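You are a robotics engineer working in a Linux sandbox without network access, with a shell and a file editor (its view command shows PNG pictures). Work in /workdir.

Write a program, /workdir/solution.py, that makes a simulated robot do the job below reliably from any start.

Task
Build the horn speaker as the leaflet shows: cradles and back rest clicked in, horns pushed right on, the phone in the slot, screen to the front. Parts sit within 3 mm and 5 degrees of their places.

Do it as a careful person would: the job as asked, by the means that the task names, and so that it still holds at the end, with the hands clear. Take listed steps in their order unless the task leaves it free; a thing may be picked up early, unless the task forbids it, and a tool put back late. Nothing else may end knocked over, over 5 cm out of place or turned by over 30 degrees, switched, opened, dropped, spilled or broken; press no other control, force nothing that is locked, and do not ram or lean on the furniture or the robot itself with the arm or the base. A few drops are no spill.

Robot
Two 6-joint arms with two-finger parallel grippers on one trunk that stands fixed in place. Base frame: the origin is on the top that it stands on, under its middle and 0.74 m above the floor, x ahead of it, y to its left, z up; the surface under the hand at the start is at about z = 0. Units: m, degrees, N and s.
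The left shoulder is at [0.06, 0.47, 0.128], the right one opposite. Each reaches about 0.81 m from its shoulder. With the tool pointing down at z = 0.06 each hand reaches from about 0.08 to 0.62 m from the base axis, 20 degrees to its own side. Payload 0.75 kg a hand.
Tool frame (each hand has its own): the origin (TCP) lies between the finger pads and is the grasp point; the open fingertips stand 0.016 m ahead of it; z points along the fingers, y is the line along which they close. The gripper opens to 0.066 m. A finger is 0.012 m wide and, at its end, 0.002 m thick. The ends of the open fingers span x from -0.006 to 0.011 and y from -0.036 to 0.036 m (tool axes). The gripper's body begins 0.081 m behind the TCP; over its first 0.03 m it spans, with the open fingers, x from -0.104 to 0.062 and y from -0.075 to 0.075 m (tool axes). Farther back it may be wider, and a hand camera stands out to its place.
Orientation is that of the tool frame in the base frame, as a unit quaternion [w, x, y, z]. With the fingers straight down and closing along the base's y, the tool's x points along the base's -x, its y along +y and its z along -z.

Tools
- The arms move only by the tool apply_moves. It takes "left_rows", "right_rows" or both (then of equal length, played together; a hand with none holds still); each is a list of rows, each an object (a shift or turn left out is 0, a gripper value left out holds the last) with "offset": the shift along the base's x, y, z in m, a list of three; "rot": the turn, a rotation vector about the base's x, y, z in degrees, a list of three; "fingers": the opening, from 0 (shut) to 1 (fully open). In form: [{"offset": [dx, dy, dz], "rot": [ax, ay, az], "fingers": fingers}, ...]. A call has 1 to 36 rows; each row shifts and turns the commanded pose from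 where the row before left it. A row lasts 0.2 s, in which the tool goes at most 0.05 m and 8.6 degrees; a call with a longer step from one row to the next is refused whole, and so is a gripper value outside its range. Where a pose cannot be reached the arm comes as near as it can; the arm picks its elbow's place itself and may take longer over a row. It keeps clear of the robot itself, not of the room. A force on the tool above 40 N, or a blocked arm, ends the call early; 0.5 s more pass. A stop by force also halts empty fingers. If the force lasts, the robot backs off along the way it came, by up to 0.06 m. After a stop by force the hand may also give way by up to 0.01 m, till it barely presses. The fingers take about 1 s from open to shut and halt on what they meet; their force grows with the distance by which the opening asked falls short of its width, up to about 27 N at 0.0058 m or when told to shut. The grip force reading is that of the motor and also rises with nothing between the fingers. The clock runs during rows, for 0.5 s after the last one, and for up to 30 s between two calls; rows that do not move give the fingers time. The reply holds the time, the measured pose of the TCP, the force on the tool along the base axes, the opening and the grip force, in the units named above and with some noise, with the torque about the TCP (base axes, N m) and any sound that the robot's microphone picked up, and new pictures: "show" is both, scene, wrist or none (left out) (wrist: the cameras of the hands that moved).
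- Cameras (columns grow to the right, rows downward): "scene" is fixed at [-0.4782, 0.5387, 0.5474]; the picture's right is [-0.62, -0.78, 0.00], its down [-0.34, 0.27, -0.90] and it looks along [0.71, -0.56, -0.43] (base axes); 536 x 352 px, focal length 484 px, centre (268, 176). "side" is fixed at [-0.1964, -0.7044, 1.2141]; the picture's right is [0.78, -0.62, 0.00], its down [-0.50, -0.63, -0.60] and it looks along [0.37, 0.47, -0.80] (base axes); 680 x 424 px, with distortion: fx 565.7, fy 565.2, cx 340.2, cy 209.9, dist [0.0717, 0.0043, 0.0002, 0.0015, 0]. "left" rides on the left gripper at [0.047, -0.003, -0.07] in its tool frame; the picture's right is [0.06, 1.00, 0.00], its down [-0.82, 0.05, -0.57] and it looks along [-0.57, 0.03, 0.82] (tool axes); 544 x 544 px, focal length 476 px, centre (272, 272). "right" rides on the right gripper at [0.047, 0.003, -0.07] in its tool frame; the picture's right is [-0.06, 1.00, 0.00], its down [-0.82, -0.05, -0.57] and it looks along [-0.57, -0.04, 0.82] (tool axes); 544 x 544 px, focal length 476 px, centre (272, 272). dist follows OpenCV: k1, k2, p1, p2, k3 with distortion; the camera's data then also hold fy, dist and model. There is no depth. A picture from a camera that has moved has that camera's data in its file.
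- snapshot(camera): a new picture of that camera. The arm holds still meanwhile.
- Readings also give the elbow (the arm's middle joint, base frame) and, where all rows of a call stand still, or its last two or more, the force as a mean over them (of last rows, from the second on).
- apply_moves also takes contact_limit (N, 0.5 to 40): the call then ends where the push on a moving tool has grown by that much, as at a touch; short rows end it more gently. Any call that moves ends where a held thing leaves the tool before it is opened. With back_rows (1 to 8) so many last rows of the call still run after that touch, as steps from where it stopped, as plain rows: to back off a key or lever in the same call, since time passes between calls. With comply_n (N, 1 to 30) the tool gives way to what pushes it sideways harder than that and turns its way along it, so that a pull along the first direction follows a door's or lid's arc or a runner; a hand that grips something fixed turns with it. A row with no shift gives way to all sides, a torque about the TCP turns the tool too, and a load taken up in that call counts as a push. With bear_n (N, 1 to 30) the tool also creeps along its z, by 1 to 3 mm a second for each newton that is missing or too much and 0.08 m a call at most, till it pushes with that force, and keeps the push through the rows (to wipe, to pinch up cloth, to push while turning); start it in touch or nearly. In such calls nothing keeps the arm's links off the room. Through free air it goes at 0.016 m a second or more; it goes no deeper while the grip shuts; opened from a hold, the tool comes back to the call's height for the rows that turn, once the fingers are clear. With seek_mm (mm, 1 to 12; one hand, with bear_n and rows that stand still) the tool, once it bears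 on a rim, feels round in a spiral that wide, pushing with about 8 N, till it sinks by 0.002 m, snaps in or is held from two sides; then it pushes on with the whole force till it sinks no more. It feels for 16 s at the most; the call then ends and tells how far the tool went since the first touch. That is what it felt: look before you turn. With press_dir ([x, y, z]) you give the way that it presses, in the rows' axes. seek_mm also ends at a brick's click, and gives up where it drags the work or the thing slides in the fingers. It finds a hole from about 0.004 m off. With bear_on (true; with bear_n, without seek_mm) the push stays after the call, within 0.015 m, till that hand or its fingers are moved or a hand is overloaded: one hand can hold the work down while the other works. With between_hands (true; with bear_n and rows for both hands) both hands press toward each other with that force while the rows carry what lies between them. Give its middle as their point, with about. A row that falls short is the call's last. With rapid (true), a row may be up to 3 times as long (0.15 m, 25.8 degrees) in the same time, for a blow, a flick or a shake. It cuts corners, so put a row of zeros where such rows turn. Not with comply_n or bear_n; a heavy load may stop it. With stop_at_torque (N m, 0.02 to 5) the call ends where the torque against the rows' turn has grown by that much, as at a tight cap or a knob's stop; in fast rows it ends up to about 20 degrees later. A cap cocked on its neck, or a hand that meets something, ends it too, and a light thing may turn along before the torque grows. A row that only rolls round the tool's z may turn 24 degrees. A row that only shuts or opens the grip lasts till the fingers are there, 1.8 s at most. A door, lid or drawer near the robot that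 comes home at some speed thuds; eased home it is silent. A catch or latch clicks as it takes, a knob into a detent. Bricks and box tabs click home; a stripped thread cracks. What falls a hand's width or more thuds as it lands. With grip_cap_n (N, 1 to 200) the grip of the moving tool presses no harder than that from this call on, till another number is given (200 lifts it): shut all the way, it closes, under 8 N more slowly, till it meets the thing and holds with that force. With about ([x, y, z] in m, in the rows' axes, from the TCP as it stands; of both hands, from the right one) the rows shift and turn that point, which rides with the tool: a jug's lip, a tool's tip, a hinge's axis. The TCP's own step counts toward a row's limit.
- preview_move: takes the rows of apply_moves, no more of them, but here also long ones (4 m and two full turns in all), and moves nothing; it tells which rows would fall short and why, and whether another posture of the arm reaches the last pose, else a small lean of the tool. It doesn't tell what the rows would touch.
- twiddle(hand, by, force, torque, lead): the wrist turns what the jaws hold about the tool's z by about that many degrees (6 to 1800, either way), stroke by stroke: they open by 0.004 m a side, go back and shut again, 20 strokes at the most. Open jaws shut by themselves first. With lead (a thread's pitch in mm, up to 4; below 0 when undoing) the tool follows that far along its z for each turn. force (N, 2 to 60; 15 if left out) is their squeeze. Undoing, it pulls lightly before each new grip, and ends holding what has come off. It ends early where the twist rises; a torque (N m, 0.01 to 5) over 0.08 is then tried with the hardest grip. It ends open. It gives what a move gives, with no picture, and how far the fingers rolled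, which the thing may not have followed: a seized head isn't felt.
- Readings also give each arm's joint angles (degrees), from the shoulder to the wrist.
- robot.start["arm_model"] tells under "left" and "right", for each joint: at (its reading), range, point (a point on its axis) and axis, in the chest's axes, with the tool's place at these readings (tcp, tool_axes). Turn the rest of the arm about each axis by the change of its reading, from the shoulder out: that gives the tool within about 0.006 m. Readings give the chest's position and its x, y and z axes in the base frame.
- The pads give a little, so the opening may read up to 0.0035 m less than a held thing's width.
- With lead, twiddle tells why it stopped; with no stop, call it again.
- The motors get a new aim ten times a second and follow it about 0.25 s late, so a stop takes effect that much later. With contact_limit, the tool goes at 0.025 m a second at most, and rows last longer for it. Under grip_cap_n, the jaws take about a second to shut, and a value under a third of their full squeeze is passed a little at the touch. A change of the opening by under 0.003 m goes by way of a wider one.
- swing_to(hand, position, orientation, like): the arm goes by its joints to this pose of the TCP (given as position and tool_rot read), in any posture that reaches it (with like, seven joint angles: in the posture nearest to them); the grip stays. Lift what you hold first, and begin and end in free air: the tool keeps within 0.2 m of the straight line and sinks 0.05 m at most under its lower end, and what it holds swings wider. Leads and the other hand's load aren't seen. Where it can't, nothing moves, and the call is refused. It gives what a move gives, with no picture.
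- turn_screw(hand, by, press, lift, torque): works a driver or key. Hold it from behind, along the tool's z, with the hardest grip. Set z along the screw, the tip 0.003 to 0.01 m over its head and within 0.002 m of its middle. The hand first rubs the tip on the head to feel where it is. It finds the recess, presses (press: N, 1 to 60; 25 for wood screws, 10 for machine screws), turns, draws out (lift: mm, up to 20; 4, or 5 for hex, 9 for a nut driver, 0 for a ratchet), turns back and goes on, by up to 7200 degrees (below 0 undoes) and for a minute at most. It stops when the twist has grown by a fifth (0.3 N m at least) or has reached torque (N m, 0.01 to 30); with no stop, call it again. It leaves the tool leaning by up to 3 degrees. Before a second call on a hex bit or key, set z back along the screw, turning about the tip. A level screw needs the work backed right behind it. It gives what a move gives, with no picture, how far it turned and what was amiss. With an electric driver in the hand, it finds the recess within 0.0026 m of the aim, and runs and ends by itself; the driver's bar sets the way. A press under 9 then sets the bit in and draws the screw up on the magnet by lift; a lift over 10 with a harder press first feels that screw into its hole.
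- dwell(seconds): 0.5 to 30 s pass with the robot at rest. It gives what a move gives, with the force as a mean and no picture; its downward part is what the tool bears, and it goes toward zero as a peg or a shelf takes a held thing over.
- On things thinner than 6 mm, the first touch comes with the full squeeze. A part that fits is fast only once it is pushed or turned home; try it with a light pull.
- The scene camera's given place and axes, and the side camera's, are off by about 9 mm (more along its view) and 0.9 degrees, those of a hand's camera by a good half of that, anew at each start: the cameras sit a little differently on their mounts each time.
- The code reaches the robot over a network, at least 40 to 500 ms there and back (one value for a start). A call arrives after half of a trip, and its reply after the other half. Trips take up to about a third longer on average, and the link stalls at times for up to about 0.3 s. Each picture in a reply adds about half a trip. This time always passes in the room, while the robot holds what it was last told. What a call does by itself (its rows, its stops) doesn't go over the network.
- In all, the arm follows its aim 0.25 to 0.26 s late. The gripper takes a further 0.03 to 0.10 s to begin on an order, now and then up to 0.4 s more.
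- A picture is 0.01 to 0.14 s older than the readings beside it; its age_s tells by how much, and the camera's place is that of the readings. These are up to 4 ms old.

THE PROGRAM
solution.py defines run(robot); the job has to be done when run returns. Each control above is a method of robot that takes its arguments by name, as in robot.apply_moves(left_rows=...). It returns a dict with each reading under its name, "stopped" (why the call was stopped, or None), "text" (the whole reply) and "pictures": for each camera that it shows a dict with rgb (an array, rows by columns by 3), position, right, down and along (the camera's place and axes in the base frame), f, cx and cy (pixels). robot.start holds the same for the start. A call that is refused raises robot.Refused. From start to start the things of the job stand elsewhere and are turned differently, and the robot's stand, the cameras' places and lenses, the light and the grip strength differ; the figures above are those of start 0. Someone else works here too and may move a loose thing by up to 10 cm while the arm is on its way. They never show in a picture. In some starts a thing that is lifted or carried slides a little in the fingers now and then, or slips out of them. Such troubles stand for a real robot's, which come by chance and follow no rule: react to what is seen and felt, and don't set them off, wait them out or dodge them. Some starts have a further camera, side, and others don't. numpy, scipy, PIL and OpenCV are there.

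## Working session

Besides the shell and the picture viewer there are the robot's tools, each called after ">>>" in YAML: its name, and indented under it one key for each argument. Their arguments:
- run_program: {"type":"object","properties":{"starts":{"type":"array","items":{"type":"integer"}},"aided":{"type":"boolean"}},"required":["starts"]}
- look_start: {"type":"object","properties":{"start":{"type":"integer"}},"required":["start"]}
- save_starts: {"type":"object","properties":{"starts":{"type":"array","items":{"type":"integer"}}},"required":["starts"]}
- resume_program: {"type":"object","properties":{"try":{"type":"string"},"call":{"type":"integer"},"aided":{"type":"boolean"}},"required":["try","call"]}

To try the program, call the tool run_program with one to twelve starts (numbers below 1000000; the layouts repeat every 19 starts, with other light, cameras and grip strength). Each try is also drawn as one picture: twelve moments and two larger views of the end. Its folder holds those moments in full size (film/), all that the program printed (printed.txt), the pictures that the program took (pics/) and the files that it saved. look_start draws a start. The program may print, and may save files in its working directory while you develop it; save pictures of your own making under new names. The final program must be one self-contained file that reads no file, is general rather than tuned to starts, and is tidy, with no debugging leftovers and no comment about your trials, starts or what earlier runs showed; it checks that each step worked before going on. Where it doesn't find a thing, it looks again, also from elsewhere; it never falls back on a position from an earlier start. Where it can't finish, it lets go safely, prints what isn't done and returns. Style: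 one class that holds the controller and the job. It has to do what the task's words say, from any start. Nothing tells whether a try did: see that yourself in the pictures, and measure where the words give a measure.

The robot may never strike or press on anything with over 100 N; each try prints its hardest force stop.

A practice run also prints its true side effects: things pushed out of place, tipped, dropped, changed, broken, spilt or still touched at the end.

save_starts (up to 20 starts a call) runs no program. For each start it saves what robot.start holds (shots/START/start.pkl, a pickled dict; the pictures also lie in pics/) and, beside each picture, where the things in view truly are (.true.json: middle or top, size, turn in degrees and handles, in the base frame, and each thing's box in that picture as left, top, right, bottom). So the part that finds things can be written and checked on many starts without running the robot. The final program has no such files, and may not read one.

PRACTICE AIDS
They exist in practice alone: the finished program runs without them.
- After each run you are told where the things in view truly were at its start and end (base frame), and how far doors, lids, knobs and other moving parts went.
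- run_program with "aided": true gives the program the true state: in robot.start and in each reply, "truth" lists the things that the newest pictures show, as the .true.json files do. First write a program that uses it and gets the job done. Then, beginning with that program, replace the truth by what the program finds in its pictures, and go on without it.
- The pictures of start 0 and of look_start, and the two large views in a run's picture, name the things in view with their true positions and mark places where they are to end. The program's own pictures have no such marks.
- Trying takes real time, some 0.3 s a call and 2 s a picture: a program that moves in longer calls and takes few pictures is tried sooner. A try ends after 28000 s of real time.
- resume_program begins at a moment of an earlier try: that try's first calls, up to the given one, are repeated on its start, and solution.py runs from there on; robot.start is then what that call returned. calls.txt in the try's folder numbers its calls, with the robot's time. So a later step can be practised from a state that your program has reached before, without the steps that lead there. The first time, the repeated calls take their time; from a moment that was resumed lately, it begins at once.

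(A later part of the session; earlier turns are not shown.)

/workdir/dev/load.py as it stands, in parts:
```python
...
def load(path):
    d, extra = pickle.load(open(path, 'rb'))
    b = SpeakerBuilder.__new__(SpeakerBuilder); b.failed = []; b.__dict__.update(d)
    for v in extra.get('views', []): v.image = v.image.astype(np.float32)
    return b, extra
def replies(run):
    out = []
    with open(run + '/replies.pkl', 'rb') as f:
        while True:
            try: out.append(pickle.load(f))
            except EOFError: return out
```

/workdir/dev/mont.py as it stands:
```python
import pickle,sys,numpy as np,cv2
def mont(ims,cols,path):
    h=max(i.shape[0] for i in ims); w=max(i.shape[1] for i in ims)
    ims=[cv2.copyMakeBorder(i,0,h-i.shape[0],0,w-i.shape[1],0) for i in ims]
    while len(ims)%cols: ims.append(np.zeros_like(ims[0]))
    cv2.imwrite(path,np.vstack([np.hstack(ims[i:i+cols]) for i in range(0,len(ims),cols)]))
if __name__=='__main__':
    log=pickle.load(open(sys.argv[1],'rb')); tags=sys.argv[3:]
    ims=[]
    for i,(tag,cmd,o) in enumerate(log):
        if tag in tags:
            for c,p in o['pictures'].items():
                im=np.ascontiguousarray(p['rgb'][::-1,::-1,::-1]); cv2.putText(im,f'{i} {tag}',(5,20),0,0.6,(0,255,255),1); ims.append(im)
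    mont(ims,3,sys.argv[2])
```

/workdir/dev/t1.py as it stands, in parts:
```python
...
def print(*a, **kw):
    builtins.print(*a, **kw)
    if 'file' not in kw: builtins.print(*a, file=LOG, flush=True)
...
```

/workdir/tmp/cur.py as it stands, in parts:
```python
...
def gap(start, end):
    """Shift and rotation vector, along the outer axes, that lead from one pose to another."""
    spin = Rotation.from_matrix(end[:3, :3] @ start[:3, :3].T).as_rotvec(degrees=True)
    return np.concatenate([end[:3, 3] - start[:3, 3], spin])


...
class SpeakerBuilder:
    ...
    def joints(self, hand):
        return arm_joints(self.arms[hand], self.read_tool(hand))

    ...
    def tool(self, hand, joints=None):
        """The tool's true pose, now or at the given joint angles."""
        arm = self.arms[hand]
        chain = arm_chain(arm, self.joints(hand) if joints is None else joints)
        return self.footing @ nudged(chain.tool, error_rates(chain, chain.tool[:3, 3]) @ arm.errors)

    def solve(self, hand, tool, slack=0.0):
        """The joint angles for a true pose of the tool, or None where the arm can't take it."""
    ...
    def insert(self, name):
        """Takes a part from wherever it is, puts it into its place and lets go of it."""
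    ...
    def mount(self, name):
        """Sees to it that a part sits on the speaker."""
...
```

```bash
cd /workdir; cat src/e_seeing.py; cat dev/t1.py dev/rec.py dev/load.py
```

```text
    # ------------------------------------------------------------------------------------ seeing

    def new_view(self, picture, hand):
        pose = shift(*1000 * np.array(picture["position"]))
        pose[:3, :3] = Rotation.from_matrix(np.array([picture[k] for k in ("right", "down", "along")]).T).as_matrix()
        return SimpleNamespace(
            hand=hand, pose=pose, focal=picture["f"], centre=np.array([picture["cx"], picture["cy"]]) - 0.5,
            image=cv2.GaussianBlur(picture["rgb"].astype(np.float32), (0, 0), 0.7),
            size=np.array(picture["rgb"].shape[1::-1]))

    def photograph(self, hand):
        """A picture from a hand's camera, with the camera's pose as far as the arm's is known."""
        self.play(hand, [{"offset": [0, 0, 0]}], show="wrist")
        view = self.new_view(self.readings["pictures"][hand], hand)
        view.joints = {each: self.joints(each) for each in HANDS}
        view.openings = {each: self.opening(each) for each in HANDS}
        self.expect(view)
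        return view

    def camera_rates(self, view):
        arm = self.arms[view.hand]
        chain = arm_chain(arm, view.joints[view.hand])
        return np.kron(np.eye(2), self.footing[:3, :3]) @ error_rates(chain, (chain.tool @ arm.mount)[:3, 3])

    def camera(self, view):
        return self.tool(view.hand, view.joints[view.hand]) @ self.arms[view.hand].mount

    def expect(self, view):
        rates = self.camera_rates(view)
        view.pose = view.expected = self.camera(view)
        view.doubt = np.sqrt(np.diag(rates @ self.arms[view.hand].doubt @ rates.T)) + spread(0.5, 0.2)

    def learn(self, view):
        """Updates the arm's errors by where the camera was found to be."""
        arm, rates = self.arms[view.hand], self.camera_rates(view)
        noise = np.linalg.inv(view.information / 6 + np.diag(spread(50, 20) ** -2)) + np.diag(spread(0.3, 0.1) ** 2)
        gain = arm.doubt @ rates.T @ np.linalg.inv(rates @ arm.doubt @ rates.T + noise)
        arm.errors = arm.errors + gain @ gap(self.camera(view), view.pose)
        arm.doubt = arm.doubt - gain @ rates @ arm.doubt + np.diag(ERROR_DRIFT ** 2)

    def scene(self, view, poses=None):
        """All that is known to stand before a view; poses overrides where things are."""
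        tool, other = view.pose @ inverse(self.arms[view.hand].mount), OTHER[view.hand]
        scene = self.arm_solids(other, view.joints[other], view.openings[other], laden=False)
        own = hand_solids(tool, view.openings[view.hand])
        scene.update({"own " + name: own[name] for name in ("finger+", "finger-")})
        held = {arm.part: self.pose_of(arm.part) for arm in self.arms.values() if arm.part}
        for name, pose in {**self.at, **held, **(poses or {})}.items():
            hand = self.holder(name)
            if hand:  # the arm has crept since the picture was taken
                pose = self.tool(hand, view.joints[hand]) @ inverse(self.tool(hand)) @ pose
            scene[name] = (MODELS[KIND[name]], pose)
        return scene

    def landmarks(self):
        return [name for name in self.at if name not in ["stand", "leaflet", *self.placed]]

    def fit(self, views, guesses=None, doubts=None, radii=(8, 5, 3, 2, 2), cameras=True):
        """Fits the cameras' poses, and those of the guessed things, to the edges in the pictures.

        Gives for each guessed thing its pose, and the number and share of its edge points that match.
        """
        guesses = guesses or {}
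        poses, loose = dict(guesses), list(guesses)
        names = loose + [name for name in self.landmarks() if cameras and name not in loose]
        doubt = [doubts[name] for name in loose] + [view.doubt if cameras else spread(1e-3, 1e-3) for view in views]
        prior = np.concatenate(doubt) ** -2 * 4
        middles = [shift(*MODELS[KIND[name]].middle) for name in loose]
        for radius in radii:
            columns = []
            for v, view in enumerate(views):
                edges = visible_edges(view, self.scene(view, poses), names)
                offset, weight = match_edges(view, edges, radius)
                rate = np.zeros((len(offset), len(loose) + len(views), 6))
                rate[:, len(loose) + v] = -edge_rates(view, edges, view.pose[:3, 3])
                for k, name in enumerate(loose):
                    rate[:, k] = edge_rates(view, edges, (poses[name] @ middles[k])[:3, 3]) * (edges.owner == k)[:, None]
                columns.append((rate.reshape(len(offset), len(prior)), offset, weight, edges.owner, np.full(len(offset), v)))
            rates, offsets, weights, owners, sources = (np.concatenate(column) for column in zip(*columns))
            pull = [gap(poses[name] @ middle, guesses[name] @ middle) for name, middle in zip(loose, middles)]
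            pull += [gap(view.pose, view.expected) * cameras for view in views]
            step, information = robust_step(rates, offsets, weights, radius, prior, np.concatenate(pull))
            for k, name in enumerate(loose):
                poses[name] = nudged(poses[name] @ middles[k], step[6 * k:6 * k + 6]) @ inverse(middles[k])
            for k, view in enumerate(views if cameras else [], len(loose)):
                view.pose = nudged(view.pose, step[6 * k:6 * k + 6])
        matched = (weights > 0) & (np.abs(offsets - rates @ step) < 1)

        def tally(among):
            return matched[among].sum(), matched[among].sum() / max(among.sum(), 1)

        for v, view in enumerate(views if cameras else []):
            own = slice(6 * (len(loose) + v), 6 * (len(loose) + v + 1))
            steady = np.isin(owners, [k for k, name in enumerate(names) if name in self.landmarks()]) & (sources == v)
            view.count, view.share = tally(steady)
            view.found = view.count > 80 and view.share > 0.45
            view.information = information[own, own]
        return {name: SimpleNamespace(pose=poses[name], **dict(zip(("count", "share"), tally(owners == k))))
                for k, name in enumerate(loose)}

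    def locate(self, view):
        """Finds the camera's true pose from the known things that it shows; tells if they match."""
        doubt = view.doubt[3:].max()
        if doubt > 0.5:
            edges = visible_edges(view, self.scene(view), self.landmarks())
            reach = min(3 * doubt + 1, 8)
            swings, rolls = np.arange(-reach, reach, 0.5), np.arange(-(reach // 1.5), reach // 1.5 + 1) * 1.5
            poses = pose_grid(about_x=swings, about_y=swings, about_z=rolls) @ inverse(view.pose)
            view.pose = inverse(poses[template_scores(view, edges, poses).argmax()])
        self.fit([view], radii=(10, 7, 5, 3, 2, 2) if doubt > 0.5 else (6, 3, 2))
        if not view.found:
            view.pose = view.expected
        return view.found

    def look(self, hand):
        view = self.photograph(hand)
        self.locate(view)
        return view

    def trace(self, views, name, guess, pivot, reach, doubt):
        """Searches round a guessed pose, by moves of about reach at the pivot, for where a part's edges match."""
        edges = [visible_edges(view, self.scene(view, {name: guess}), [name]) for view in views]
        shown = [(view, edge, view.focal / np.linalg.norm(edge.points - view.pose[:3, 3], axis=1).mean())
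                 for view, edge in zip(views, edges) if len(edge.points)]
        steps, best = np.zeros((1, 6)), guess
        for part, blur in ((1, 1.8), (0.3, 1.1), (0.1, 0.6)) if shown else ():
            tries = np.repeat(steps, 3000 // len(steps), 0) + self.random.normal(0, part * reach, (3000, 6))
            steps = np.vstack([steps, tries])
            moves = pivot @ poses_from(steps) @ inverse(pivot)
            scores = sum(template_scores(view, edge, inverse(view.pose) @ moves, max(blur * scale, 1.5))
                         * np.sqrt(len(edge.points)) for view, edge, scale in shown)
            steps, best = steps[np.argsort(-scores)[:30]], moves[scores.argmax()] @ guess
        fits = [self.fit(views, {name: pose}, {name: 1.5 * doubt}, cameras=False)[name] for pose in (guess, best)]
        return max(fits, key=lambda found: found.count * found.share)

    def measure(self, views, name=None, doubt=spread(2, 2), wide=False):
        """Updates the arms' errors and the poses of the speaker's parts, and searches for a named part.

        A wide search also finds a part that has slid far in the fingers, or swung round between them.
        """
        if not views:
            raise RuntimeError("there is no room for a camera")
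        guesses = {each: self.pose_of(each) for each in ["base", *self.placed]}
        doubts = {each: PLAY[KIND[each]] for each in guesses}
        found = self.fit(views, guesses, doubts)
        if name:
            guess, hand = self.pose_of(name), self.holder(name)
            pivot, reach = shift(*carry(guess, MODELS[KIND[name]].middle)), 2.5 * doubt
            if hand:
                slip = next((view.pose @ inverse(view.expected) for view in views if view.hand == hand), np.eye(4))
                guess, pivot, reach = slip @ guess, slip @ self.tool(hand) @ PINCH, spread((5, 0.7, 6), (0.7, 8, 0.7))
            swings = [pivot @ turn(y=angle) @ inverse(pivot) for angle in ((0, 40, -40, 80, -80) if wide else (0,))]
            traces = [self.trace(views, name, swing @ guess, pivot, reach * (1 + 1.5 * wide), doubt) for swing in swings]
            guesses = {each: thing.pose for each, thing in found.items()}
            guesses[name], doubts[name] = max(traces, key=lambda trace: trace.count * trace.share ** 2).pose, doubt
            found = self.fit(views, guesses, doubts, radii=(4, 3, 2))
        for view in views:
            if view.found:
                self.learn(view)
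        for each, thing in found.items():
            thing.sure = thing.share > 0.45 and thing.count > 25
            if thing.sure:
                self.set_pose(each, thing.pose)
        return found

    def calibrate_mount(self, views):
        """Finds where the camera sits on its hand from the outline of the fingers in its pictures."""
        arm = self.arms[views[0].hand]
        corners = np.array([(-23.8, 6.6, -50), (0.3, 0, 16), (10.3, 0, 16), (10.3, 1.5, 16), (19.4, 21.5, -30)])

        def outline(view, mount):
            points, across, half = [], [], view.openings[view.hand] / 2
            for side, (a, b, count) in itertools.product(BOTH, ((1, 0, 30), (1, 2, 10), (3, 4, 30))):
                end = corners[a] + (corners[b] - corners[a]) * (0.45 if count > 10 else 1)
                line = np.linspace(corners[a], end, count + 2)[1:-1] + (0, half, 0)
                pixels = project(view, carry(inverse(mount), line * (1, side, 1)))
                inner = project(view, carry(inverse(mount), (4, side * (half + 5), 2)))
                normal = (pixels[-1] - pixels[0])[::-1] * (-1, 1)
                normal *= np.sign(normal @ (pixels[0] - inner)) / np.linalg.norm(normal)
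                points.append(line * (1, side, 1))
                across.append(np.tile(normal, (count, 1)))
            points = np.vstack(points)
            return SimpleNamespace(points=points, across=np.vstack(across), step=np.ones((len(points), 3)),
                                   pixels=project(view, carry(inverse(mount), points)))

        across, along = np.arange(-12, 12.1, 1), np.arange(-20, 20.1, 2.5)
        poses = pose_grid(across, across, along) @ inverse(arm.mount)
        scores = sum(template_scores(view, outline(view, arm.mount), poses, blur=3) for view in views)
        mount = inverse(poses[scores.argmax()])
        for radius in (10, 6, 4, 3, 2, 2):
            rates, offsets, weights = [], [], []
            for view in views:
                edges = outline(view, mount)
                offset, weight = match_edges(view, edges, radius)
                rates.append(-edge_rates(SimpleNamespace(pose=mount, focal=view.focal), edges, mount[:3, 3]))
                offsets.append(offset)
                weights.append(weight * ((edges.pixels > 2) & (edges.pixels < view.size - 3)).all(1))
            step, _ = robust_step(np.vstack(rates), np.concatenate(offsets), np.concatenate(weights), radius,
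                                  spread(5, 0.3) ** -2 * 4, gap(mount, arm.mount))
            mount = nudged(mount, step)
        arm.mount = mount

    def find_board(self, view):
        """Looks for the board all over the table; leaves the view's pose in the board's frame."""
        self.expect(view)
        seen_from = view.pose
        edges = visible_edges(view, self.things(), ["base"])
        moves = pose_grid(np.arange(-100, 101, 5), np.arange(-160, 161, 5), about_z=np.arange(-24, 25, 4))
        scores = template_scores(view, edges, inverse(seen_from) @ moves, blur=3)
        for _ in range(4):
            best = moves[scores.argmax()]
            view.pose = view.expected = inverse(best) @ seen_from
            view.doubt = spread(20, 4)
            self.fit([view], radii=(14, 10, 7))
            view.expected, view.doubt = view.pose, spread(10, 1.5)
            if self.locate(view) and view.share > 0.55:
                return True
            scores[np.linalg.norm(moves[:, :3, 3] - best[:3, 3], axis=1) < 20] = 0
        return False

    def follow_board(self, view):
        """Checks if the board has slid on the table, and takes that into account."""
        if self.find_board(view) and view.count > 300:
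            camera = self.camera(view)
            change = turn(z=gap(camera, view.pose)[5])
            change[:2, 3] = (view.pose - change @ camera)[:2, 3]
            self.footing = change @ self.footing
            self.at.update({name: change @ self.at[name] for name in ("stand", "leaflet")})
            self.note("board", gap(np.eye(4), change), view.share, view.count)
        self.expect(view)
        self.locate(view)

    def viewpoint(self, hand, focus, yaw, lean, distance, avoid=(), subject=()):
        """Joint angles from which the camera sees a point, as near to the wanted way as there is room."""
        arm = self.arms[hand]
        others = [self.arm_solids(OTHER[hand]), *avoid]
        obstacles = {**self.things(), **{(i, name): solid for i, solids in enumerate(others) for name, solid in solids.items()}}
        screen = {**self.things(subject), **{name: solid for name, solid in others[-1].items() if name not in subject}}
        changes = itertools.product((0, -15, 15, -30, 30, -50, 50), (0, -10, 10, -20, 20, -35), (0, 35, 70, -25, 120))
        for d_yaw, d_lean, d_far in sorted(changes, key=lambda c: abs(c[0]) / 15 + abs(c[1]) / 10 + abs(c[2]) / 30):
            camera = pointing(yaw + d_yaw, lean + d_lean) @ arm.mount
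            camera[:3, 3] = focus - (distance + d_far) * (camera[:3, 2] - 0.08 * camera[:3, 1])
            joints = self.solve(hand, camera @ inverse(arm.mount))
            if joints is None or self.clearance(self.arm_solids(hand, joints, FULL_OPENING), obstacles, 26) < 25:
                continue
            lens = SimpleNamespace(pose=camera, focal=500.0, centre=np.zeros(2))
            spot = carry(inverse(camera), focus)
            pixels = project(lens, spot) + [(0, 0), (30, 0), (-30, 0), (0, 30), (0, -30)]
            if (cast(lens, pixels, screen)[0] > spot[2] - 45).sum() >= 4:
                return joints
        return None

    def look_at(self, hand, focus, yaw, lean, distance, **options):
        """A located picture of a point, or None if there is no room for the camera."""
        joints = self.viewpoint(hand, np.array(focus, float), yaw, lean, distance, **options)
        if joints is None:
            return None
        self.travel(hand, joints, fingers=FULL_OPENING)
        view = self.look(hand)
        if not view.found:
            self.follow_board(view)
        return view

    def survey(self):
        """Finds the board, and calibrates the cameras' mounts and the arms. Gives the pictures."""
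        self.at = {}
        for hand in HANDS:
            self.park(hand)
        views = {hand: [] for hand in HANDS}
        for hand in HANDS:
            for y, z, yaw, opening in ((190, 230, -90, 30), (220, 250, -80, 48), (200, 240, -95, 66)):
                tool = shift(190, SIDE[hand] * y, z) @ pointing(SIDE[hand] * yaw) @ poses_from(self.random.normal(0, spread(5, 1), (1, 6)))[0]
                self.travel(hand, arm_joints(self.arms[hand], tool), fingers=opening, rest=3)
                views[hand].append(self.photograph(hand))
            self.calibrate_mount(views[hand])
        self.at = {"board": np.eye(4), "base": np.eye(4), **HOLDERS}
        firsts = [next(filter(self.find_board, views[hand][::-1]), None) for hand in HANDS]
        if not all(firsts):
            raise RuntimeError("the parts board isn't in sight")
        found, read = (np.array([pose[:2, 3] for pose in poses])
                       for poses in ([view.pose for view in firsts], map(self.camera, firsts)))
        change = turn(z=(np.arctan2(*(found[0] - found[1])[::-1]) - np.arctan2(*(read[0] - read[1])[::-1])) / RAD)
        change[:2, 3] = found.mean(0) - change[:2, :2] @ read.mean(0)
        self.footing = self.at["stand"] = change @ self.footing
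        for first in firsts:
            self.learn(first)
            for view in views[first.hand]:
                if view is not first:
                    self.expect(view)
                    if self.locate(view):
                        self.learn(view)
        return views["left"] + views["right"]

import builtins
LOG = open('notes.txt', 'w')
def print(*a, **kw):
    builtins.print(*a, **kw)
    if 'file' not in kw: builtins.print(*a, file=LOG, flush=True)
class Dev(SpeakerBuilder):
    tries = 0
    def note(b, *words):
        print('  ', *words, file=LOG, flush=True)
    def ck(b, label):
        b.tries += 1; b.label = '%02d_' % b.tries + label.replace(' ', '_'); b.shots = 0
        checkpoint(b, b.label)
    def measure(b, views, name=None, **kw):
        found = super().measure(views, name, **kw)
        if name and getattr(b, 'label', None) and (b.shots < 2 or not found[name].sure):
            b.shots += 1
            for i, v in enumerate(views): cv2.imwrite(f'm{b.label}_{b.robot.n}_{i}.jpg', overlay(b, v, {name: found[name].pose}, scale=1.5))
        return found
    def play(b, hand, rows, **kw):
        super().play(hand, rows, **kw)
        if b.readings['stopped'] and 'as much as was asked' not in b.readings['stopped']: print('   STOP', b.robot.n, b.readings['stopped'][:100])
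        if 'out of reach' in b.readings['text']: print('   SHORT', b.robot.n, b.readings['text'].split('as far as the arm can')[1].split('\n')[0][:110])
        h = b.readings.get('heard')
        if h and h.replace('snap', '').replace('pop', '').strip(', '): print('   HEARD', b.robot.n, h)
    def mount(b, name):
        b.ck(name); super().mount(name)
    def lay_aside(b, name):
        b.ck('aside'); super().lay_aside(name)
    def make_fast(b):
        b.ck('fast'); super().make_fast()
    def finish(b, hand):
        if hand == 'left': b.ck('end')
        super().finish(hand)
def run(robot):
    Dev(Recorder(robot)).work()


# ======== dev only ========
import pickle, time, os, copy
np.set_printoptions(suppress=True, linewidth=170, precision=2)
class Recorder:
    def __init__(s, robot):
        s.r = robot; s.start = robot.start; s.Refused = robot.Refused; s.n = 0
        s.f = open('replies.pkl', 'wb'); pickle.dump(('start', {}, robot.start), s.f)
    def __getattr__(s, name):
        def call(**kw):
            o = getattr(s.r, name)(**kw); s.n += 1
            pickle.dump((name, kw, o), s.f); s.f.flush()
            return o
        return call
def overlay(b, view, poses=None, names=None, scale=1):
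    im = cv2.resize(np.clip(view.image[:, :, ::-1], 0, 255).astype(np.uint8), None, fx=scale, fy=scale, interpolation=cv2.INTER_CUBIC)
    sc = b.scene(view, poses); E = visible_edges(view, sc, names or [n for n in sc if n in KIND and n != 'stand'])
    off, w = match_edges(view, E, 2)
    for p, o, ww in zip(E.pixels, off, w):
        cv2.circle(im, tuple(np.round(((p + .5) * scale - .5) * 8).astype(int)), 6, (0, 255, 0) if ww > 0 and abs(o) < 1 else (0, 0, 255), -1, cv2.LINE_AA, 3)
    return np.ascontiguousarray(im[::-1, ::-1])
def dump(b, path, **extra):
    pickle.dump(({k: v for k, v in b.__dict__.items() if k != 'robot'}, extra), open(path, 'wb'))
def checkpoint(b, label, **extra):
    dump(b, f'ck_{label}.pkl', n=b.robot.n, **extra); b.note('==== checkpoint', label, 'call', b.robot.n, 't %.0f' % b.readings['time_s'])
def restore(cls, robot, path):
    d, extra = pickle.load(open(path, 'rb'))
    b = cls.__new__(cls); b.__dict__.update(d); b.robot = Recorder(robot); b.robot.n = extra['n']; b.readings = robot.start

    return b, extra
def truth_pose(b, name):
    t = [t for t in b.robot.start['truth'] if name in t['name']][0]
    bs = [t for t in b.robot.start['truth'] if 'speaker base' in t['name']][0]['centre']
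    c = 1000 * (np.array(t['centre']) - [bs[0], bs[1], 0])
    return shift(*c) @ turn(z=t['yaw'] + 90)
def save_views(b, views, label):
    for i, v in enumerate(views): cv2.imwrite(f'{label}_{i}.png', overlay(b, v, scale=2))
"""Load a dumped controller state with the current sources."""
import sys, glob, pickle, types, os
sys.path.insert(0, '/workdir/dev')
from mont import mont
_src = ''.join(open(f).read() for f in sorted(glob.glob('/workdir/src/[a-z]_*.py'))) + open('/workdir/dev/rec.py').read()
open('/workdir/tmp/cur.py', 'w').write(_src)
sys.path.insert(0, '/workdir/tmp')
from cur import *
import cur
def load(path):
    d, extra = pickle.load(open(path, 'rb'))
    b = SpeakerBuilder.__new__(SpeakerBuilder); b.failed = []; b.__dict__.update(d)
    for v in extra.get('views', []): v.image = v.image.astype(np.float32)
    return b, extra
def replies(run):
    out = []
    with open(run + '/replies.pkl', 'rb') as f:
        while True:
            try: out.append(pickle.load(f))
            except EOFError: return out
```

```bash
cd /workdir; cat src/c_arm.py; cat tmp/q.py; python3 tmp/q.py runs/034_start20 352 362; tail -30 runs/034_start20/notes.txt
```

```text
# ----------------------------------------------------------------------------------------- arms

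# Joints: waist, upper arm from upright, bend of the elbow, forearm roll, wrist pitch, wrist roll.
JOINT_LOW = np.array([-170, -88, 14, -130, 12, -170.0])
JOINT_HIGH = np.array([170, 79, 160, 130, 122, 170.0])
DEAD_BAND = np.array([0.27, 0.6, 0.5, 0.1, 0.15, 0.3])  # how far a joint trails its aim
STIFFNESS = np.array([100, 200, 180, 50, 70, 15]) * 1000 * RAD  # N mm a degree
FULL_OPENING = 66.0

# What an arm may be off by: joint zeros, sag of the joints, place of the hand, place of the shoulder.
ERROR_SPREAD = np.concatenate([np.full(6, 2.0), (0, 0.2, 0.4, 1, 1.5, 0.2), spread(2, 0.6), spread(8, 1.0)]) + 1e-3
ERROR_DRIFT = np.concatenate([np.zeros(18), spread((0.2, 0.2, 0), (0, 0, 0.02))])  # the board may slide


def arm_chain(arm, joints):
    """The tool's pose as the motors would tell it, the upper arm's and forearm's, and the joints' axes."""
    waist = shift(*arm.shoulder) @ turn(z=joints[0])
    upper = waist @ turn(y=joints[1] - 90)
    fore = upper @ shift(arm.lengths[0]) @ turn(y=joints[2])
    rolled = fore @ shift(arm.lengths[1]) @ turn(x=joints[3])
    tool = rolled @ turn(y=joints[4] + 90) @ turn(z=joints[5]) @ shift(z=arm.lengths[2])
    return SimpleNamespace(
        tool=tool, upper=upper, fore=fore,
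        pivots=np.array([frame[:3, 3] for frame in (waist, waist, fore, rolled, rolled, rolled)]),
        axes=np.array([waist[:3, 2], waist[:3, 1], waist[:3, 1], fore[:3, 0], rolled[:3, 1], tool[:3, 2]]))


def arm_joints(arm, tool):
    """The joint angles, elbow up, that bring the tool to a pose in the robot's frame, or nearest to it."""
    upper, fore, hand = arm.lengths
    wrist = tool[:3, 3] - hand * tool[:3, 2] - arm.shoulder
    reach = np.linalg.norm(wrist)
    bend = np.arccos(np.clip((reach ** 2 - upper ** 2 - fore ** 2) / (2 * upper * fore), -1, 1))
    lift = np.arccos(wrist[2] / reach) - np.arctan2(fore * np.sin(bend), upper + fore * np.cos(bend))
    waist = np.arctan2(wrist[1], wrist[0])
    rest = (turn(z=waist / RAD) @ turn(y=(lift + bend) / RAD - 90))[:3, :3].T @ tool[:3, :3]
    wrist_angles = (np.arctan2(rest[1, 2], -rest[2, 2]), np.arccos(np.clip(rest[0, 2], -1, 1)),
                    np.arctan2(rest[0, 1], -rest[0, 0]))
    return np.array([waist, lift, bend, *wrist_angles]) / RAD


def jacobian(chain, point):
    """Shift and turn of a point of the hand for a degree of each joint."""
    return np.vstack([np.cross(chain.axes, point - chain.pivots).T * RAD, chain.axes.T])


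def error_rates(chain, point):
    """Shift and turn of a point of the hand for a unit of each of the arm's errors."""
    joints = jacobian(chain, point)
    weights = ((carry(chain.upper, (150, 0, 0)), 8, 2), (carry(chain.fore, (150, 0, 0)), 8, 3),
               (carry(chain.tool, (0, 0, -120)), 9, 6))
    load = sum(-newtons * jacobian(chain, place)[2] / RAD / 1000 * (np.arange(6) < bearers)
               for place, newtons, bearers in weights)
    rigid = []
    for axes, pivot in ((chain.tool[:3, :3], chain.tool[:3, 3]), (np.eye(3), chain.pivots[0])):
        rigid.append(np.block([[axes, np.cross(axes.T, point - pivot).T * RAD], [np.zeros((3, 3)), axes]]))
    return np.hstack([joints, joints * load, *rigid])


import sys; sys.path.insert(0,'/workdir/dev')
from load import *
R=replies(sys.argv[1]); a,b=int(sys.argv[2]),int(sys.argv[3])
for i in range(a,b+1):
    n,kw,o=R[i]
    h='left' if 'left_rows' in kw else 'right'
    rows=kw.get(h+'_rows',[])
    print(i,h,len(rows),{k:v for k,v in kw.items() if 'rows' not in k},np.array(o[h+'_position'])*1000,o[h+'_wrist_force'],'%.1f'%(o[h+'_opening']*1000),o.get(h+'_gripper_force'),o.get('heard'),o['stopped'])
352 left 3 {} [218.2  51.6 121.7] [-0.7, 0.5, 0.1] 63.8 0.1 None None
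353 left 8 {} [208.1  50.5 176.5] [0.1, -0.4, -2.7] 63.8 0.1 None None
354 left 1 {'show': 'wrist'} [208.1  50.3 177.3] [1.2, -0.1, -1.5] 63.8 0.1 None None
355 right 1 {'show': 'wrist'} [ 76.  -81.5 234.2] [-0.2, 0.2, 0.1] 66.1 0.1 None None
356 right 26 {} [ 229.4 -356.4  254.6] [0.6, 1.3, 2.0] 66.1 0.0 None None
357 left 20 {} [306.1 -17.6 168.4] [-1.9, 4.9, -1.1] 63.8 0.0 None None
358 left 1 {'show': 'wrist'} [306.1 -17.6 168.6] [-2.3, 4.9, -1.1] 63.8 0.0 None None
359 left 3 {} [306.6 -18.4 163.3] [0.9, -3.7, 1.2] 27.8 0.0 None None
360 left 2 {} [305.2 -14.4 146.2] [3.5, -5.3, 1.3] 27.8 0.1 None None
361 left 1 {} [305.7 -12.8 147. ] [0.4, -0.5, -1.0] 27.8 0.0 None None
362 left 29 {} [231.5 359.  264.6] [1.5, -1.2, 1.8] 27.8 0.0 None None
      right horn [ 0.1  -0.27 -0.81  1.47 -0.1  -0.21]
   click left duct 2 [-0.05 -0.43 -0.1 ] [-0.15  0.13  3.1 ] 1
   click left duct 3.5 [-0.15 -0.53 -0.2 ] [-0.37  0.32  4.18] 2
   shut [-0.45 -0.62 -1.59] [0.2  0.01 1.45] 2
   off 2
   ==== checkpoint 09_back_rest call 307 t 793
   back rest right left cost 0.0 1.5 [ 0.  0. 65.] [-0.98  0.   -0.17] 64.0 [ 0.  0. 95.] [ 0.17  0.   -0.98] 64.0
   pick 0.91 100 [ 0.13 -0.15  0.05 -0.13 -0.03 -0.03]
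   meet 0.63 207 [ 0.75  5.48 -6.33  0.05  0.71  0.59]
   present 0.72 438 [-0.35 -0.37 -0.1   0.39 -0.17  0.71] [0.83 0.91 0.99]
   above [-2.77 -0.13  0.29]
   touch [-2.44 -0.07 -3.69] [ 0.1  -0.24  0.95]
   push [ 1.16  0.11 -4.05] [ 0.04 -1.22  0.08] [-6.18  0.3  -0.41]
   upright [ 0.04  0.96 -0.53 -0.31  0.03  0.03] [-1.09 -0.13  3.54] 3
   result 0.80 [ 0.05  0.17 -0.66  0.05 -0.03  0.02] t 906 clicks 3
   ==== checkpoint 10_phone call 355 t 906
   phone left left cost 0.2 0.1 [ 0.  0. 98.] [ 0. -0. -1.] 28.0 [ 0.  0. 98.] [ 0. -0. -1.] 28.0
   pick 0.87 52 [-1.89 -2.62 -0.84 -1.32  0.88 -0.16]
Trying again: the left hand can't get to where it is needed.
Trying again: the left arm can't reach.
Trying again: the left arm can't reach.
Trying again: the left arm can't reach.
Trying again: the left arm can't reach.
Trying again: the left arm can't reach.
Trying again: the left arm can't reach.
Trying again: the left arm can't reach.
Trying again: the left arm can't reach.
Giving up: the left arm can't reach.
   ==== checkpoint 11_end call 361 t 926
Not done: the phone isn't mounted.
```

```bash
cd /workdir; cat src/a_geometry.py
```

```text
"""Builds the horn speaker: cradles, duct, horns, back rest and phone, in the leaflet's order.

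Every part has a simple solid model. Fitting the models' edges to the hand cameras' pictures tells
where the cameras and the parts truly are, and from that each arm's errors are learnt on the way.
One hand holds a part while the other one watches it go in.

Lengths are in mm and angles in degrees. Poses are 4 x 4 matrices in the frame of the parts board:
its origin lies on the table under the middle of the speaker's base, x points to the back, z up.
"""
import itertools
from contextlib import contextmanager
from types import SimpleNamespace

import cv2
import numpy as np
from scipy.spatial import ConvexHull
from scipy.spatial.transform import Rotation

RAD = np.pi / 180
HANDS = ("left", "right")
OTHER = {"left": "right", "right": "left"}
SIDE = {"left": 1, "right": -1}
DOWN = np.array([0.0, 0.0, -1.0])


# ---------------------------------------------------------------------------------------- poses

def shift(x=0.0, y=0.0, z=0.0):
    pose = np.eye(4)
    pose[:3, 3] = x, y, z
    return pose


def turn(x=0.0, y=0.0, z=0.0):
    """The pose turned by the rotation vector (x, y, z)."""
    pose = np.eye(4)
    pose[:3, :3] = cv2.Rodrigues(np.array([x, y, z], float) * RAD)[0]
    return pose


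def inverse(pose):
    back = np.eye(4)
    back[:3, :3] = pose[:3, :3].T
    back[:3, 3] = -pose[:3, 3] @ pose[:3, :3]
    return back


def carry(pose, points):
    return np.asarray(points) @ pose[:3, :3].T + pose[:3, 3]


def gap(start, end):
    """Shift and rotation vector, along the outer axes, that lead from one pose to another."""
    spin = Rotation.from_matrix(end[:3, :3] @ start[:3, :3].T).as_rotvec(degrees=True)
    return np.concatenate([end[:3, 3] - start[:3, 3], spin])


def nudged(pose, step):
    """The pose after a step as gap() gives it."""
    moved = turn(*step[3:]) @ pose
    moved[:3, 3] = pose[:3, 3] + step[:3]
    return moved


def sizes(step):
    return np.linalg.norm(step[:3]), np.linalg.norm(step[3:])


def spread(distance, angle):
    """Standard deviations of a pose."""
    return np.concatenate([np.broadcast_to(distance, 3), np.broadcast_to(angle, 3)]).astype(float)


def pointing(yaw, lean=0.0):
    """A tool that points down, leans the way its camera looks and has that camera look towards yaw."""
    return turn(z=yaw) @ turn(y=180 - lean)


# --------------------------------------------------------------------------------------- models

COLOURS = {  # logarithms of brightness, red over green and green over blue, facing up, against the board's
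    "table": (-0.6, -0.14, -0.25), "board": (0, 0, 0), "wood": (0.43, 0, 0.1), "rim": (-0.2, 0.04, 0.01),
    "hole": (-0.9, 0.04, 0), "dark": (-0.17, -0.15, -0.19), "black": (-0.55, -0.14, -0.17),
    "orange": (0.14, 0.35, 0.34), "grey": (0.48, -0.14, -0.14), "teal": (0.12, -0.92, -0.17),
    "screen": (-0.1, -0.08, -0.17), "paper": (0.8, -0.14, -0.14), "robot": (-0.5, -0.13, -0.15),
}
STUFF = {name: index for index, name in enumerate(COLOURS)}
TONES = np.array(list(COLOURS.values()), np.float32)
TO_TONE = np.array([(1 / 3, 1, 0), (1 / 3, -1, 1), (1 / 3, 0, -1)], np.float32)  # from logarithms of red, green, blue


def box(x0, x1, y0, y1, z0, z1):
    return np.array(list(itertools.product((x0, x1), (y0, y1), (z0, z1))), float)


def prism(outline, axis, low, high):
    return np.array([np.insert(np.array(point, float), axis, level)
                     for point in outline for level in (low, high)])


def rounded(a0, a1, b0, b1, radius):
    arc = np.linspace(0, np.pi / 2, 4)
    return [(a + sa * radius * (np.cos(t) - 1), b + sb * radius * (np.sin(t) - 1))
            for a, sa in ((a0, -1), (a1, 1)) for b, sb in ((b0, -1), (b1, 1)) for t in arc]


def disc(radius, x=0.0):
    return [(x + radius * np.cos(t), radius * np.sin(t)) for t in np.arange(8) * np.pi / 4]


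def socket(x, y, outer, inner, top):
    """Four walls on the board round a rectangular hole."""
    walls = []
    for s in (-1, 1):
        walls.append(box(x + s * inner[0], x + s * outer[0], y - outer[1], y + outer[1], 9, top))
        walls.append(box(x - inner[0], x + inner[0], y + s * inner[1], y + s * outer[1], 9, top))
    return walls


def convex(stuff, corners):
    """A convex piece: its planes and their stuff, its edges, and points all over its faces."""
    hull = ConvexHull(corners)
    _, first, plane_of = np.unique(hull.equations.round(3), axis=0, return_index=True, return_inverse=True)
    planes, plane_of = hull.equations[first], plane_of.ravel()
    stuffs = np.full(len(planes), STUFF[stuff])
    if stuff == "wood":  # plywood is darker on its cut edges
        stuffs[np.abs(planes[:, np.ptp(corners, axis=0).argmin()]) < 0.9] = STUFF["rim"]
    edges = [corners[np.delete(triangle, k)]
             for i, triangle in enumerate(hull.simplices) for k, j in enumerate(hull.neighbors[i])
             if j > i and hull.equations[i, :3] @ hull.equations[j, :3] < 0.9995]
    triangles = corners[hull.simplices]
    areas = np.linalg.norm(np.cross(*(triangles[:, 1:] - triangles[:, :1]).transpose(1, 0, 2)), axis=1) / 2
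    random = np.random.default_rng(0)
    chosen = random.choice(len(areas), int(hull.area / 10) + 1, p=areas / areas.sum())
    dots = np.einsum("ni,nij->nj", random.dirichlet((1, 1, 1), len(chosen)), triangles[chosen])
    return SimpleNamespace(corners=corners, planes=planes, stuffs=stuffs, edges=edges,
                           skin=np.c_[dots, planes[plane_of[chosen], :3], stuffs[plane_of[chosen]]])


def model(**pieces):
    """A solid made of convex pieces, given as lists of corner sets by the name of their stuff."""
    solids = [convex(stuff, corners) for stuff, corner_sets in pieces.items() for corners in corner_sets]
    points, ways = [], []
    for a, b in (edge for solid in solids for edge in solid.edges):
        length = np.linalg.norm(b - a)
        count = max(1, round(length / (2 if length < 160 else 6)))
        points.append(a + np.outer((np.arange(count) + 0.5) / count, b - a))
        ways.append(np.tile((b - a) / length, (count, 1)))
    points = np.vstack(points)
    corners = np.vstack([solid.corners for solid in solids])
    outline = np.vstack([corners, points])
    skin = np.vstack([solid.skin for solid in solids])
    for solid in solids:
        skin = skin[((skin[:, :3] + 0.01 * skin[:, 3:6]) @ solid.planes[:, :3].T + solid.planes[:, 3]).max(1) > 0]
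    return SimpleNamespace(
        solids=solids, points=points, ways=np.vstack(ways), corners=corners,
        outline=outline[np.unique((outline // 4).astype(int), axis=0, return_index=True)[1]],
        skin=np.random.default_rng(0).permutation(skin)[:600].astype(np.float32),
        lows=np.array([solid.corners.min(0) for solid in solids]),
        highs=np.array([solid.corners.max(0) for solid in solids]),
        middle=(corners.min(0) + corners.max(0)) / 2)


def finger(side):
    """A finger in the tool's frame, with the gripper shut."""
    blade = [(x, y, 16) for x in (0.3, 10.3) for y in (0, 1.5)]
    blade += [(-23.8, 6.6, -50), (-23.8, 21.5, -50), (19.4, 4.1, -30), (19.4, 21.5, -30), (19.4, 7, -50)]
    root = prism([(19, -30), (29, -40), (29, -52), (18, -81), (-15, -81), (-23.8, -50)], 1, 7, 22)
    return model(robot=[np.array(blade) * (1, side, 1), root * (1, side, 1)])


BOTH = (-1, 1)
MODELS = {
    "board": model(
        board=[box(-80, 150, -350, 350, 0, 9)],
        dark=[box(a * 58.5, a * 28, b * 75.4, b * 83.5, 9, 15) for a in BOTH for b in BOTH]
        + [box(a * 58.5, a * 50.4, b * 53, b * 75.4, 9, 15) for a in BOTH for b in BOTH]
        + [box(15, 31, b * 255, b * 295, 9, 28) for b in BOTH]
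        + socket(103, -190, (35, 9), (20.8, 3.9), 18) + socket(103, -245, (35, 9), (20.8, 3.9), 18)
        + socket(123, -65, (13, 37), (4.8, 29.8), 31) + socket(127, 70, (10, 28), (4, 22.8), 43)),
    "base": model(
        wood=[prism(rounded(-50, 50, -75, 75, 6), 2, 9, 21)],
        hole=[box(31.75, 38.25, -15.25, 15.25, 20, 21.02)]
        + [box(-20.25, 20.25, b * 39.75, b * 46.25, 20, 21.02) for b in BOTH]),
    "cradle": model(
        wood=[box(-22.5, 22.5, -3, 3, 8, 34)]
        + [prism([(a * 38, 8), (a * 38, 60), (a * 26.2, 60), (a * 22.5, 55.3), (a * 22.5, 8)], 1, -3, 3)
           for a in BOTH],
        rim=[box(-20, 20, -3, 3, 0, 8)]),
    "duct": model(
        grey=[np.vstack([box(-22, 22, -75, 75, -22, 22), box(-20.4, 20.4, -78, 78, -20.4, 20.4)])],
        dark=[box(-26, 26, b * 35.5, b * 39, -26, 26) for b in BOTH]
        + [box(-19.5, 19.5, b * 77, b * 78.02, -19.5, 19.5) for b in BOTH],
        black=[box(-5, 5, -30, 30, 21, 22.02)]),
    "horn": model(
        orange=[box(10.6, 44.5, -25, 25, -25, 25),
                np.vstack([box(10.6, 10.6, -25, 25, -25, 25), box(-44.5, -44.5, -44, 44, -44, 44)])],
        hole=[box(43.5, 44.52, -22.5, 22.5, -22.5, 22.5), box(-44.52, -44, -42, 42, -42, 42)]),
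    "rest": model(
        wood=[prism(rounded(-22, 22, 100, 126, 5) + [(-22, 8), (22, 8)], 0, -3, 3)],
        rim=[box(-3, 3, -15, 15, 0, 8)],
        dark=[box(-29, -3, -14.8, 14.8, 101.7, 114)]),
    "phone": model(
        teal=[prism(rounded(-29, 29, 0, 124, 7), 0, -4, 4)],
        screen=[prism(rounded(-27, 27, 2, 122, 5), 0, -4.05, -3)]),
    "leaflet": model(paper=[prism([(-96, 0), (-96, 2), (94, 265), (96, 264), (-94, 0)], 1, -210, 210)]),
    "work space": model(paper=[box(-55, 55, -205, 205, 9, 100)]),
    "hand": model(robot=[
        box(-24, 24, -78, 78, -116, -78), box(-36, 26, -30, 30, -230, -116), box(24, 62, -14, 14, -100, -72),
        prism([(-30, -160), (-30, -127), (-103, -93), (-118, -125), (-75, -165)], 1, -26, 26)]),
    "finger+": finger(1),
    "finger-": finger(-1),
    "link": model(robot=[box(-25, 310, -30, 30, -25, 25)]),
    "stand": model(robot=[  # with the margin that the robot keeps from itself
        prism(disc(48), 2, 0, 75), np.vstack([prism(disc(38), 2, 75, 76), prism(disc(38, -150), 2, 600, 601)])]
        + [prism(disc(radius), 2, 0, top) + (60, b * 470, 0) for b in BOTH for radius, top in ((105, 20), (80, 150))]),
}

KIND = {"board": "board", "base": "base", "leaflet": "leaflet", "stand": "stand", "duct": "duct",
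        "left cradle": "cradle", "right cradle": "cradle", "left horn": "horn", "right horn": "horn",
        "back rest": "rest", "phone": "phone"}

HOLDERS = {  # where the board holds a part ready
    "left cradle": shift(103, -190, 10), "right cradle": shift(103, -245, 10),
    "left horn": shift(-9.6, 275, 53), "right horn": shift(-9.6, -275, 53),
    "back rest": shift(127.3, 70, 9) @ turn(y=-1.5), "phone": shift(123, -65, 9),
}

PLACES = {  # where the parts belong on the base, in the leaflet's order
    "left cradle": shift(0, 43, 13), "right cradle": shift(0, -43, 13), "duct": shift(0, 0, 69),
    "left horn": shift(0, 90.75, 69) @ turn(z=-90), "right horn": shift(0, -90.75, 69) @ turn(z=90),
    "back rest": shift(35, 0, 13), "phone": shift(0, 0, 50),
}

ALIKE = {  # turns that leave a part as it is
    "cradle": [turn(), turn(z=180)], "duct": [turn(), turn(z=180)], "rest": [turn()], "phone": [turn()],
    "horn": [turn(x=angle) for angle in (0, 90, 180, -90)],
}

HALF_TURNS = [turn(), turn(x=180), turn(y=180), turn(z=180)]
FLIPS = {  # turns after which a part looks much as before
    "duct": [turn(y=angle) for angle in (0, 90, 180, -90)], "horn": [turn()],
    **{kind: [shift(z=z) @ half @ shift(z=-z) for half in HALF_TURNS[:count]]
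       for kind, z, count in (("cradle", 34, 2), ("rest", 67, 4), ("phone", 62, 4))},
}

PLAY = {  # how far a part of the speaker may shift unseen
    "base": spread((0.3, 0.3, 0.02), (0.02, 0.02, 0.2)), "cradle": spread((0.3, 1.5, 0.3), (3, 0.3, 0.3)),
    "duct": spread((0.5, 2.5, 0.5), (1, 1, 0.5)), "horn": spread((0.7, 2.5, 1), (2, 1, 1)),
    "rest": spread((2, 0.3, 0.3), (0.3, 2, 0.3)), "phone": spread((1.5, 2, 0.5), (1.5, 1.5, 1)),
}

RESTING = spread((2, 2, 0.4), (0.6, 0.6, 2))  # how far a part that lies or stands somewhere may be off

DEPTHS = {"cradle": 8, "rest": 8, "duct": 30, "horn": 31.75, "phone": 41}  # how far a part slides into its place
TABS = {"cradle": (0, 20), "rest": (1, 15)}  # the axis along which a tab runs, and half its length

# The phone's lens and earpiece: where they are, how far along the phone their ground lies, darker or lighter.
PHONE_MARKS = (((4.1, 0, 112), 7, -1), ((-4.1, 0, 117.6), 2.7, 1))

FREE_SPOTS = [(x, b * y, 9 * (x > -80)) for x in (-130, -20, 40, 100) for y in (170, 215, 270) for b in BOTH]

PINCH = shift(5.3, 0, 13)  # where the fingertips bear, in the tool's frame
HAND_OVER_COST = 4
SLIDE = 20  # how far a part may slide down in the fingers unnoticed
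LIFT = 65  # how far a part is lifted before it is carried off


def new_grasp(grip, width, cost=0.0, deeper=0.0):
    """A way to hold a part; grip is its pose in the tool's frame, and the hand aims that much deeper."""
    return SimpleNamespace(grip=grip, width=width, cost=cost, deeper=deeper, unclear=False)


def pinches(points, axis, width, cost, plate=None):
    """Grasps from all sides at these points of a part, closing along an axis.

    For a plate, given by its thin axis and half its thickness, there are shallow ones too, for when it lies flat.
    """
    grasps = []
    for point, angle, side in itertools.product(points, range(0, 360, 10), BOTH):
        across = side * np.eye(3)[axis]
        along = turn(*across * angle)[:3, :3] @ np.roll(across, 1)
        pinch = shift(*point)
        pinch[:3, :3] = np.array([np.cross(across, along), across, along]).T
        grasps.append(new_grasp(PINCH @ inverse(pinch), width, cost))
        if plate and abs(along[plate[0]]) > 0.6:
            thin, half = plate
            pinch[thin, 3] -= np.sign(along[thin]) * (np.abs(pinch[thin, :3]) @ (5, 0, 3) - half + 2)
            grasps.append(new_grasp(PINCH @ inverse(pinch), width, cost + 2.5, deeper=1.5))
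    return grasps


GRASPS = {
    "cradle": pinches([(0, 0, 17)], 1, 6, 0) + pinches([(a * 12, 0, 19) for a in BOTH], 1, 6, 1.5)
    + pinches([(a * 30.2, 0, 48) for a in BOTH], 0, 15.5, 3, plate=(1, 3))
    + pinches([(a * 10, 0, 17) for a in (-1, 0, 1)], 2, 34, 2, plate=(1, 3)),
    "duct": pinches([(0, 0, -2)], 0, 44, 0) + pinches([(0, b * 15, -2) for b in BOTH], 0, 44, 0.7)
    + [grasp for axis in (0, 2) for grasp in pinches([(0, b * 57, 0) for b in BOTH], axis, 44, 2.5)],
    "horn": pinches([(26, 0, 0)], 1, 50, 0) + pinches([(26, 0, 0)], 2, 50, 0),
    "rest": pinches([(0, 0, 60), (0, 0, 121)], 0, 6, 2.5)
    + [grasp for z in (26, 40, 52, 65, 80, 95, 112)
       for grasp in pinches([(0, 0, z)], 1, 44, abs(z - 65) / 30, plate=(0, 3))],
    "phone": pinches([(0, 0, 98)], 0, 8, 0) + pinches([(0, 0, 55)], 0, 8, 2)
    + [grasp for z in (22, 40, 62, 85, 105)
       for grasp in pinches([(0, 0, z)], 1, 58, 1 + abs(z - 62) / 30, plate=(0, 4))],
}


def hand_solids(tool, opening):
    """The models and poses of a hand."""
    return {"hand": (MODELS["hand"], tool), "finger+": (MODELS["finger+"], tool @ shift(y=opening / 2)),
            "finger-": (MODELS["finger-"], tool @ shift(y=-opening / 2))}


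def separation(first, first_pose, second, second_pose, limit):
    """About how far apart two solids are, up to limit; below zero where they overlap."""
    least = limit
    into_first = inverse(first_pose) @ second_pose
    for solid, other, pose in ((first, second, into_first), (second, first, inverse(into_first))):
        corners = carry(pose, other.corners)
        near = np.flatnonzero(((solid.lows - limit < corners.max(0)) & (solid.highs + limit > corners.min(0))).all(1))
        if not len(near):
            return limit
        points = carry(pose, other.outline)
        for i in near:
            close = points[((points > solid.lows[i] - limit) & (points < solid.highs[i] + limit)).all(1)]
            if len(close):
                planes = solid.solids[i].planes
                least = min(least, (close @ planes[:, :3].T + planes[:, 3]).max(1).min())
    return least
```

```bash
cd /workdir; cat > dev/replay.py <<'EOF'
"""Replay a run's replies from a checkpoint through the current sources."""
import sys; sys.path.insert(0,'/workdir/dev')
from load import *
class Done(Exception): pass
class Replay:
    class Refused(Exception): pass
    def __init__(s, R, n, last=10**9): s.R, s.n, s.last = R, n, last; s.start = R[0][2]
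    def apply_moves(s, **kw):
        if s.n + 1 > s.last or s.n + 1 >= len(s.R): raise Done
        s.n += 1; name, k, o = s.R[s.n]
        a = [(x, len(kw[x])) for x in kw if 'rows' in x]; b = [(x, len(k[x])) for x in k if 'rows' in x]
        if a != b: print('  (differs at', s.n, a, b, ')')
        return o
def replay(run, ck, last=10**9):
    b, extra = load(glob.glob(f'{run}/ck_{ck}*.pkl')[0]); b.robot = Replay(replies(run), extra['n'], last)
    return b
EOF
cat > tmp/d20.py <<'EOF'
import sys; sys.path.insert(0,'/workdir/dev')
from replay import *
b=replay('runs/034_start20','10')
og=b.glide
def glide(hand,tool,*a,**k):
    r=og(hand,tool,*a,**k); print('glide',b.robot.n,gap(tool,b.tool(hand)),'joints',b.joints(hand),'want',b.solve(hand,tool,slack=10),'aim',b.arms[hand].aim); return r
b.glide=glide
try: b.mount('phone')
except RuntimeError as e: print(e)
print(b.arms['left'].errors, b.arms['left'].band)
for i in range(356,362): print(i,b.robot.R[i][2]['left_joint angles'], b.robot.R[i][2]['text'][:300].replace('\n',' | '))
EOF
python3 tmp/d20.py
```

```text
   phone left left cost 0.2 0.1 [ 0.  0. 98.] [ 0. -0. -1.] 28.0 [ 0.  0. 98.] [ 0. -0. -1.] 28.0
   pick 0.87 52 [-1.89 -2.62 -0.84 -1.32  0.88 -0.16]
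glide 360 [ 0.89  0.86 -6.1   0.59  0.8   0.13] joints [-63.47  53.13  30.29   0.84  96.6   28.9 ] want [-63.76  52.4   30.43   1.29  96.29  28.8 ] aim [-64.03  51.95  30.78   1.26  96.19  29.18]
glide 361 [ 1.38  2.47 -5.37  0.91  0.64  0.12] joints [-63.45  52.99  30.4    1.14  96.85  28.95] want [-63.76  52.4   30.43   1.29  96.29  28.8 ] aim [-64.03  51.88  30.84   1.45  96.04  28.47]
the left hand can't get to where it is needed
[ 0.45 -0.02 -0.2  -2.7   0.36 -1.67  0.   -0.01 -0.03 -0.23 -0.07 -0.   -1.8   0.01 -0.21 -0.01  0.17 -0.15  3.8   2.06 -0.29  0.01  0.18  0.13] [0.27 0.55 0.42 0.24 0.26 0.35]
356 [76.4, 14.7, 0.0, 80.8, -12.9, 81.4, 75.7] time_s: 915.9 | left_position: [0.2074, 0.049, 0.1801] | left_tool_rot: [0.115, 0.019, 0.993, 0.0] | left_wrist_force: [-1.0, -1.7, -1.1] | left_wrist_torque: [0.0, 0.02, 0.03] | left_opening: 0.0638 | left_gripper_force: 0.1 | left_joint angles: [76.4, 14.7, 0.0, 80.8, -12.9, 81.4, 75.7] | left_elbow: [0.0925, 0.3
357 [63.5, 49.8, 0.0, 22.4, -0.7, 109.9, -28.2] time_s: 920.8 | left_position: [0.3061, -0.0176, 0.1684] | left_tool_rot: [-0.015, 0.716, 0.698, 0.011] | left_wrist_force: [-1.9, 4.9, -1.1] | left_wrist_torque: [-0.01, -0.03, 0.04] | left_opening: 0.0638 | left_gripper_force: 0.0 | left_joint angles: [63.5, 49.8, 0.0, 22.4, -0.7, 109.9, -28.2] | left_elbow: [0.1
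358 [63.5, 50.0, 0.0, 22.1, -0.7, 110.0, -28.3] time_s: 921.6 | left_position: [0.3061, -0.0176, 0.1686] | left_tool_rot: [-0.015, 0.716, 0.698, 0.011] | left_wrist_force: [-2.3, 4.9, -1.1] | left_mean force: [-2.55, 4.85, -1.11] | left_wrist_torque: [-0.02, -0.05, 0.03] | left_opening: 0.0638 | left_gripper_force: 0.0 | left_joint angles: [63.5, 50.0, 0.0, 22.1
359 [63.4, 49.7, 0.0, 23.6, -0.7, 108.9, -28.3] time_s: 924.3 | left_position: [0.3066, -0.0184, 0.1633] | left_tool_rot: [-0.017, 0.716, 0.698, 0.011] | left_wrist_force: [0.9, -3.7, 1.2] | left_mean force: [1.14, -2.45, 0.71] | left_wrist_torque: [0.01, 0.04, -0.02] | left_opening: 0.0278 | left_gripper_force: 0.0 | left_joint angles: [63.4, 49.7, 0.0, 23.6, -
360 [63.4, 42.0, 0.0, 41.3, -0.8, 96.7, -29.0] time_s: 925.3 | left_position: [0.3052, -0.0144, 0.1462] | left_tool_rot: [0.002, 0.721, 0.693, 0.007] | left_wrist_force: [3.5, -5.3, 1.3] | left_wrist_torque: [0.02, 0.03, 0.04] | left_opening: 0.0278 | left_gripper_force: 0.1 | left_joint angles: [63.4, 42.0, 0.0, 41.3, -0.8, 96.7, -29.0] | left_elbow: [0.17, 0.
361 [63.4, 41.8, 0.0, 41.5, -1.2, 96.9, -29.0] time_s: 926.2 | left_position: [0.3057, -0.0128, 0.147] | left_tool_rot: [0.001, 0.721, 0.693, 0.01] | left_wrist_force: [0.4, -0.5, -1.0] | left_wrist_torque: [-0.04, -0.02, -0.05] | left_opening: 0.0278 | left_gripper_force: 0.0 | left_joint angles: [63.4, 41.8, 0.0, 41.5, -1.2, 96.9, -29.0] | left_elbow: [0.1707
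```

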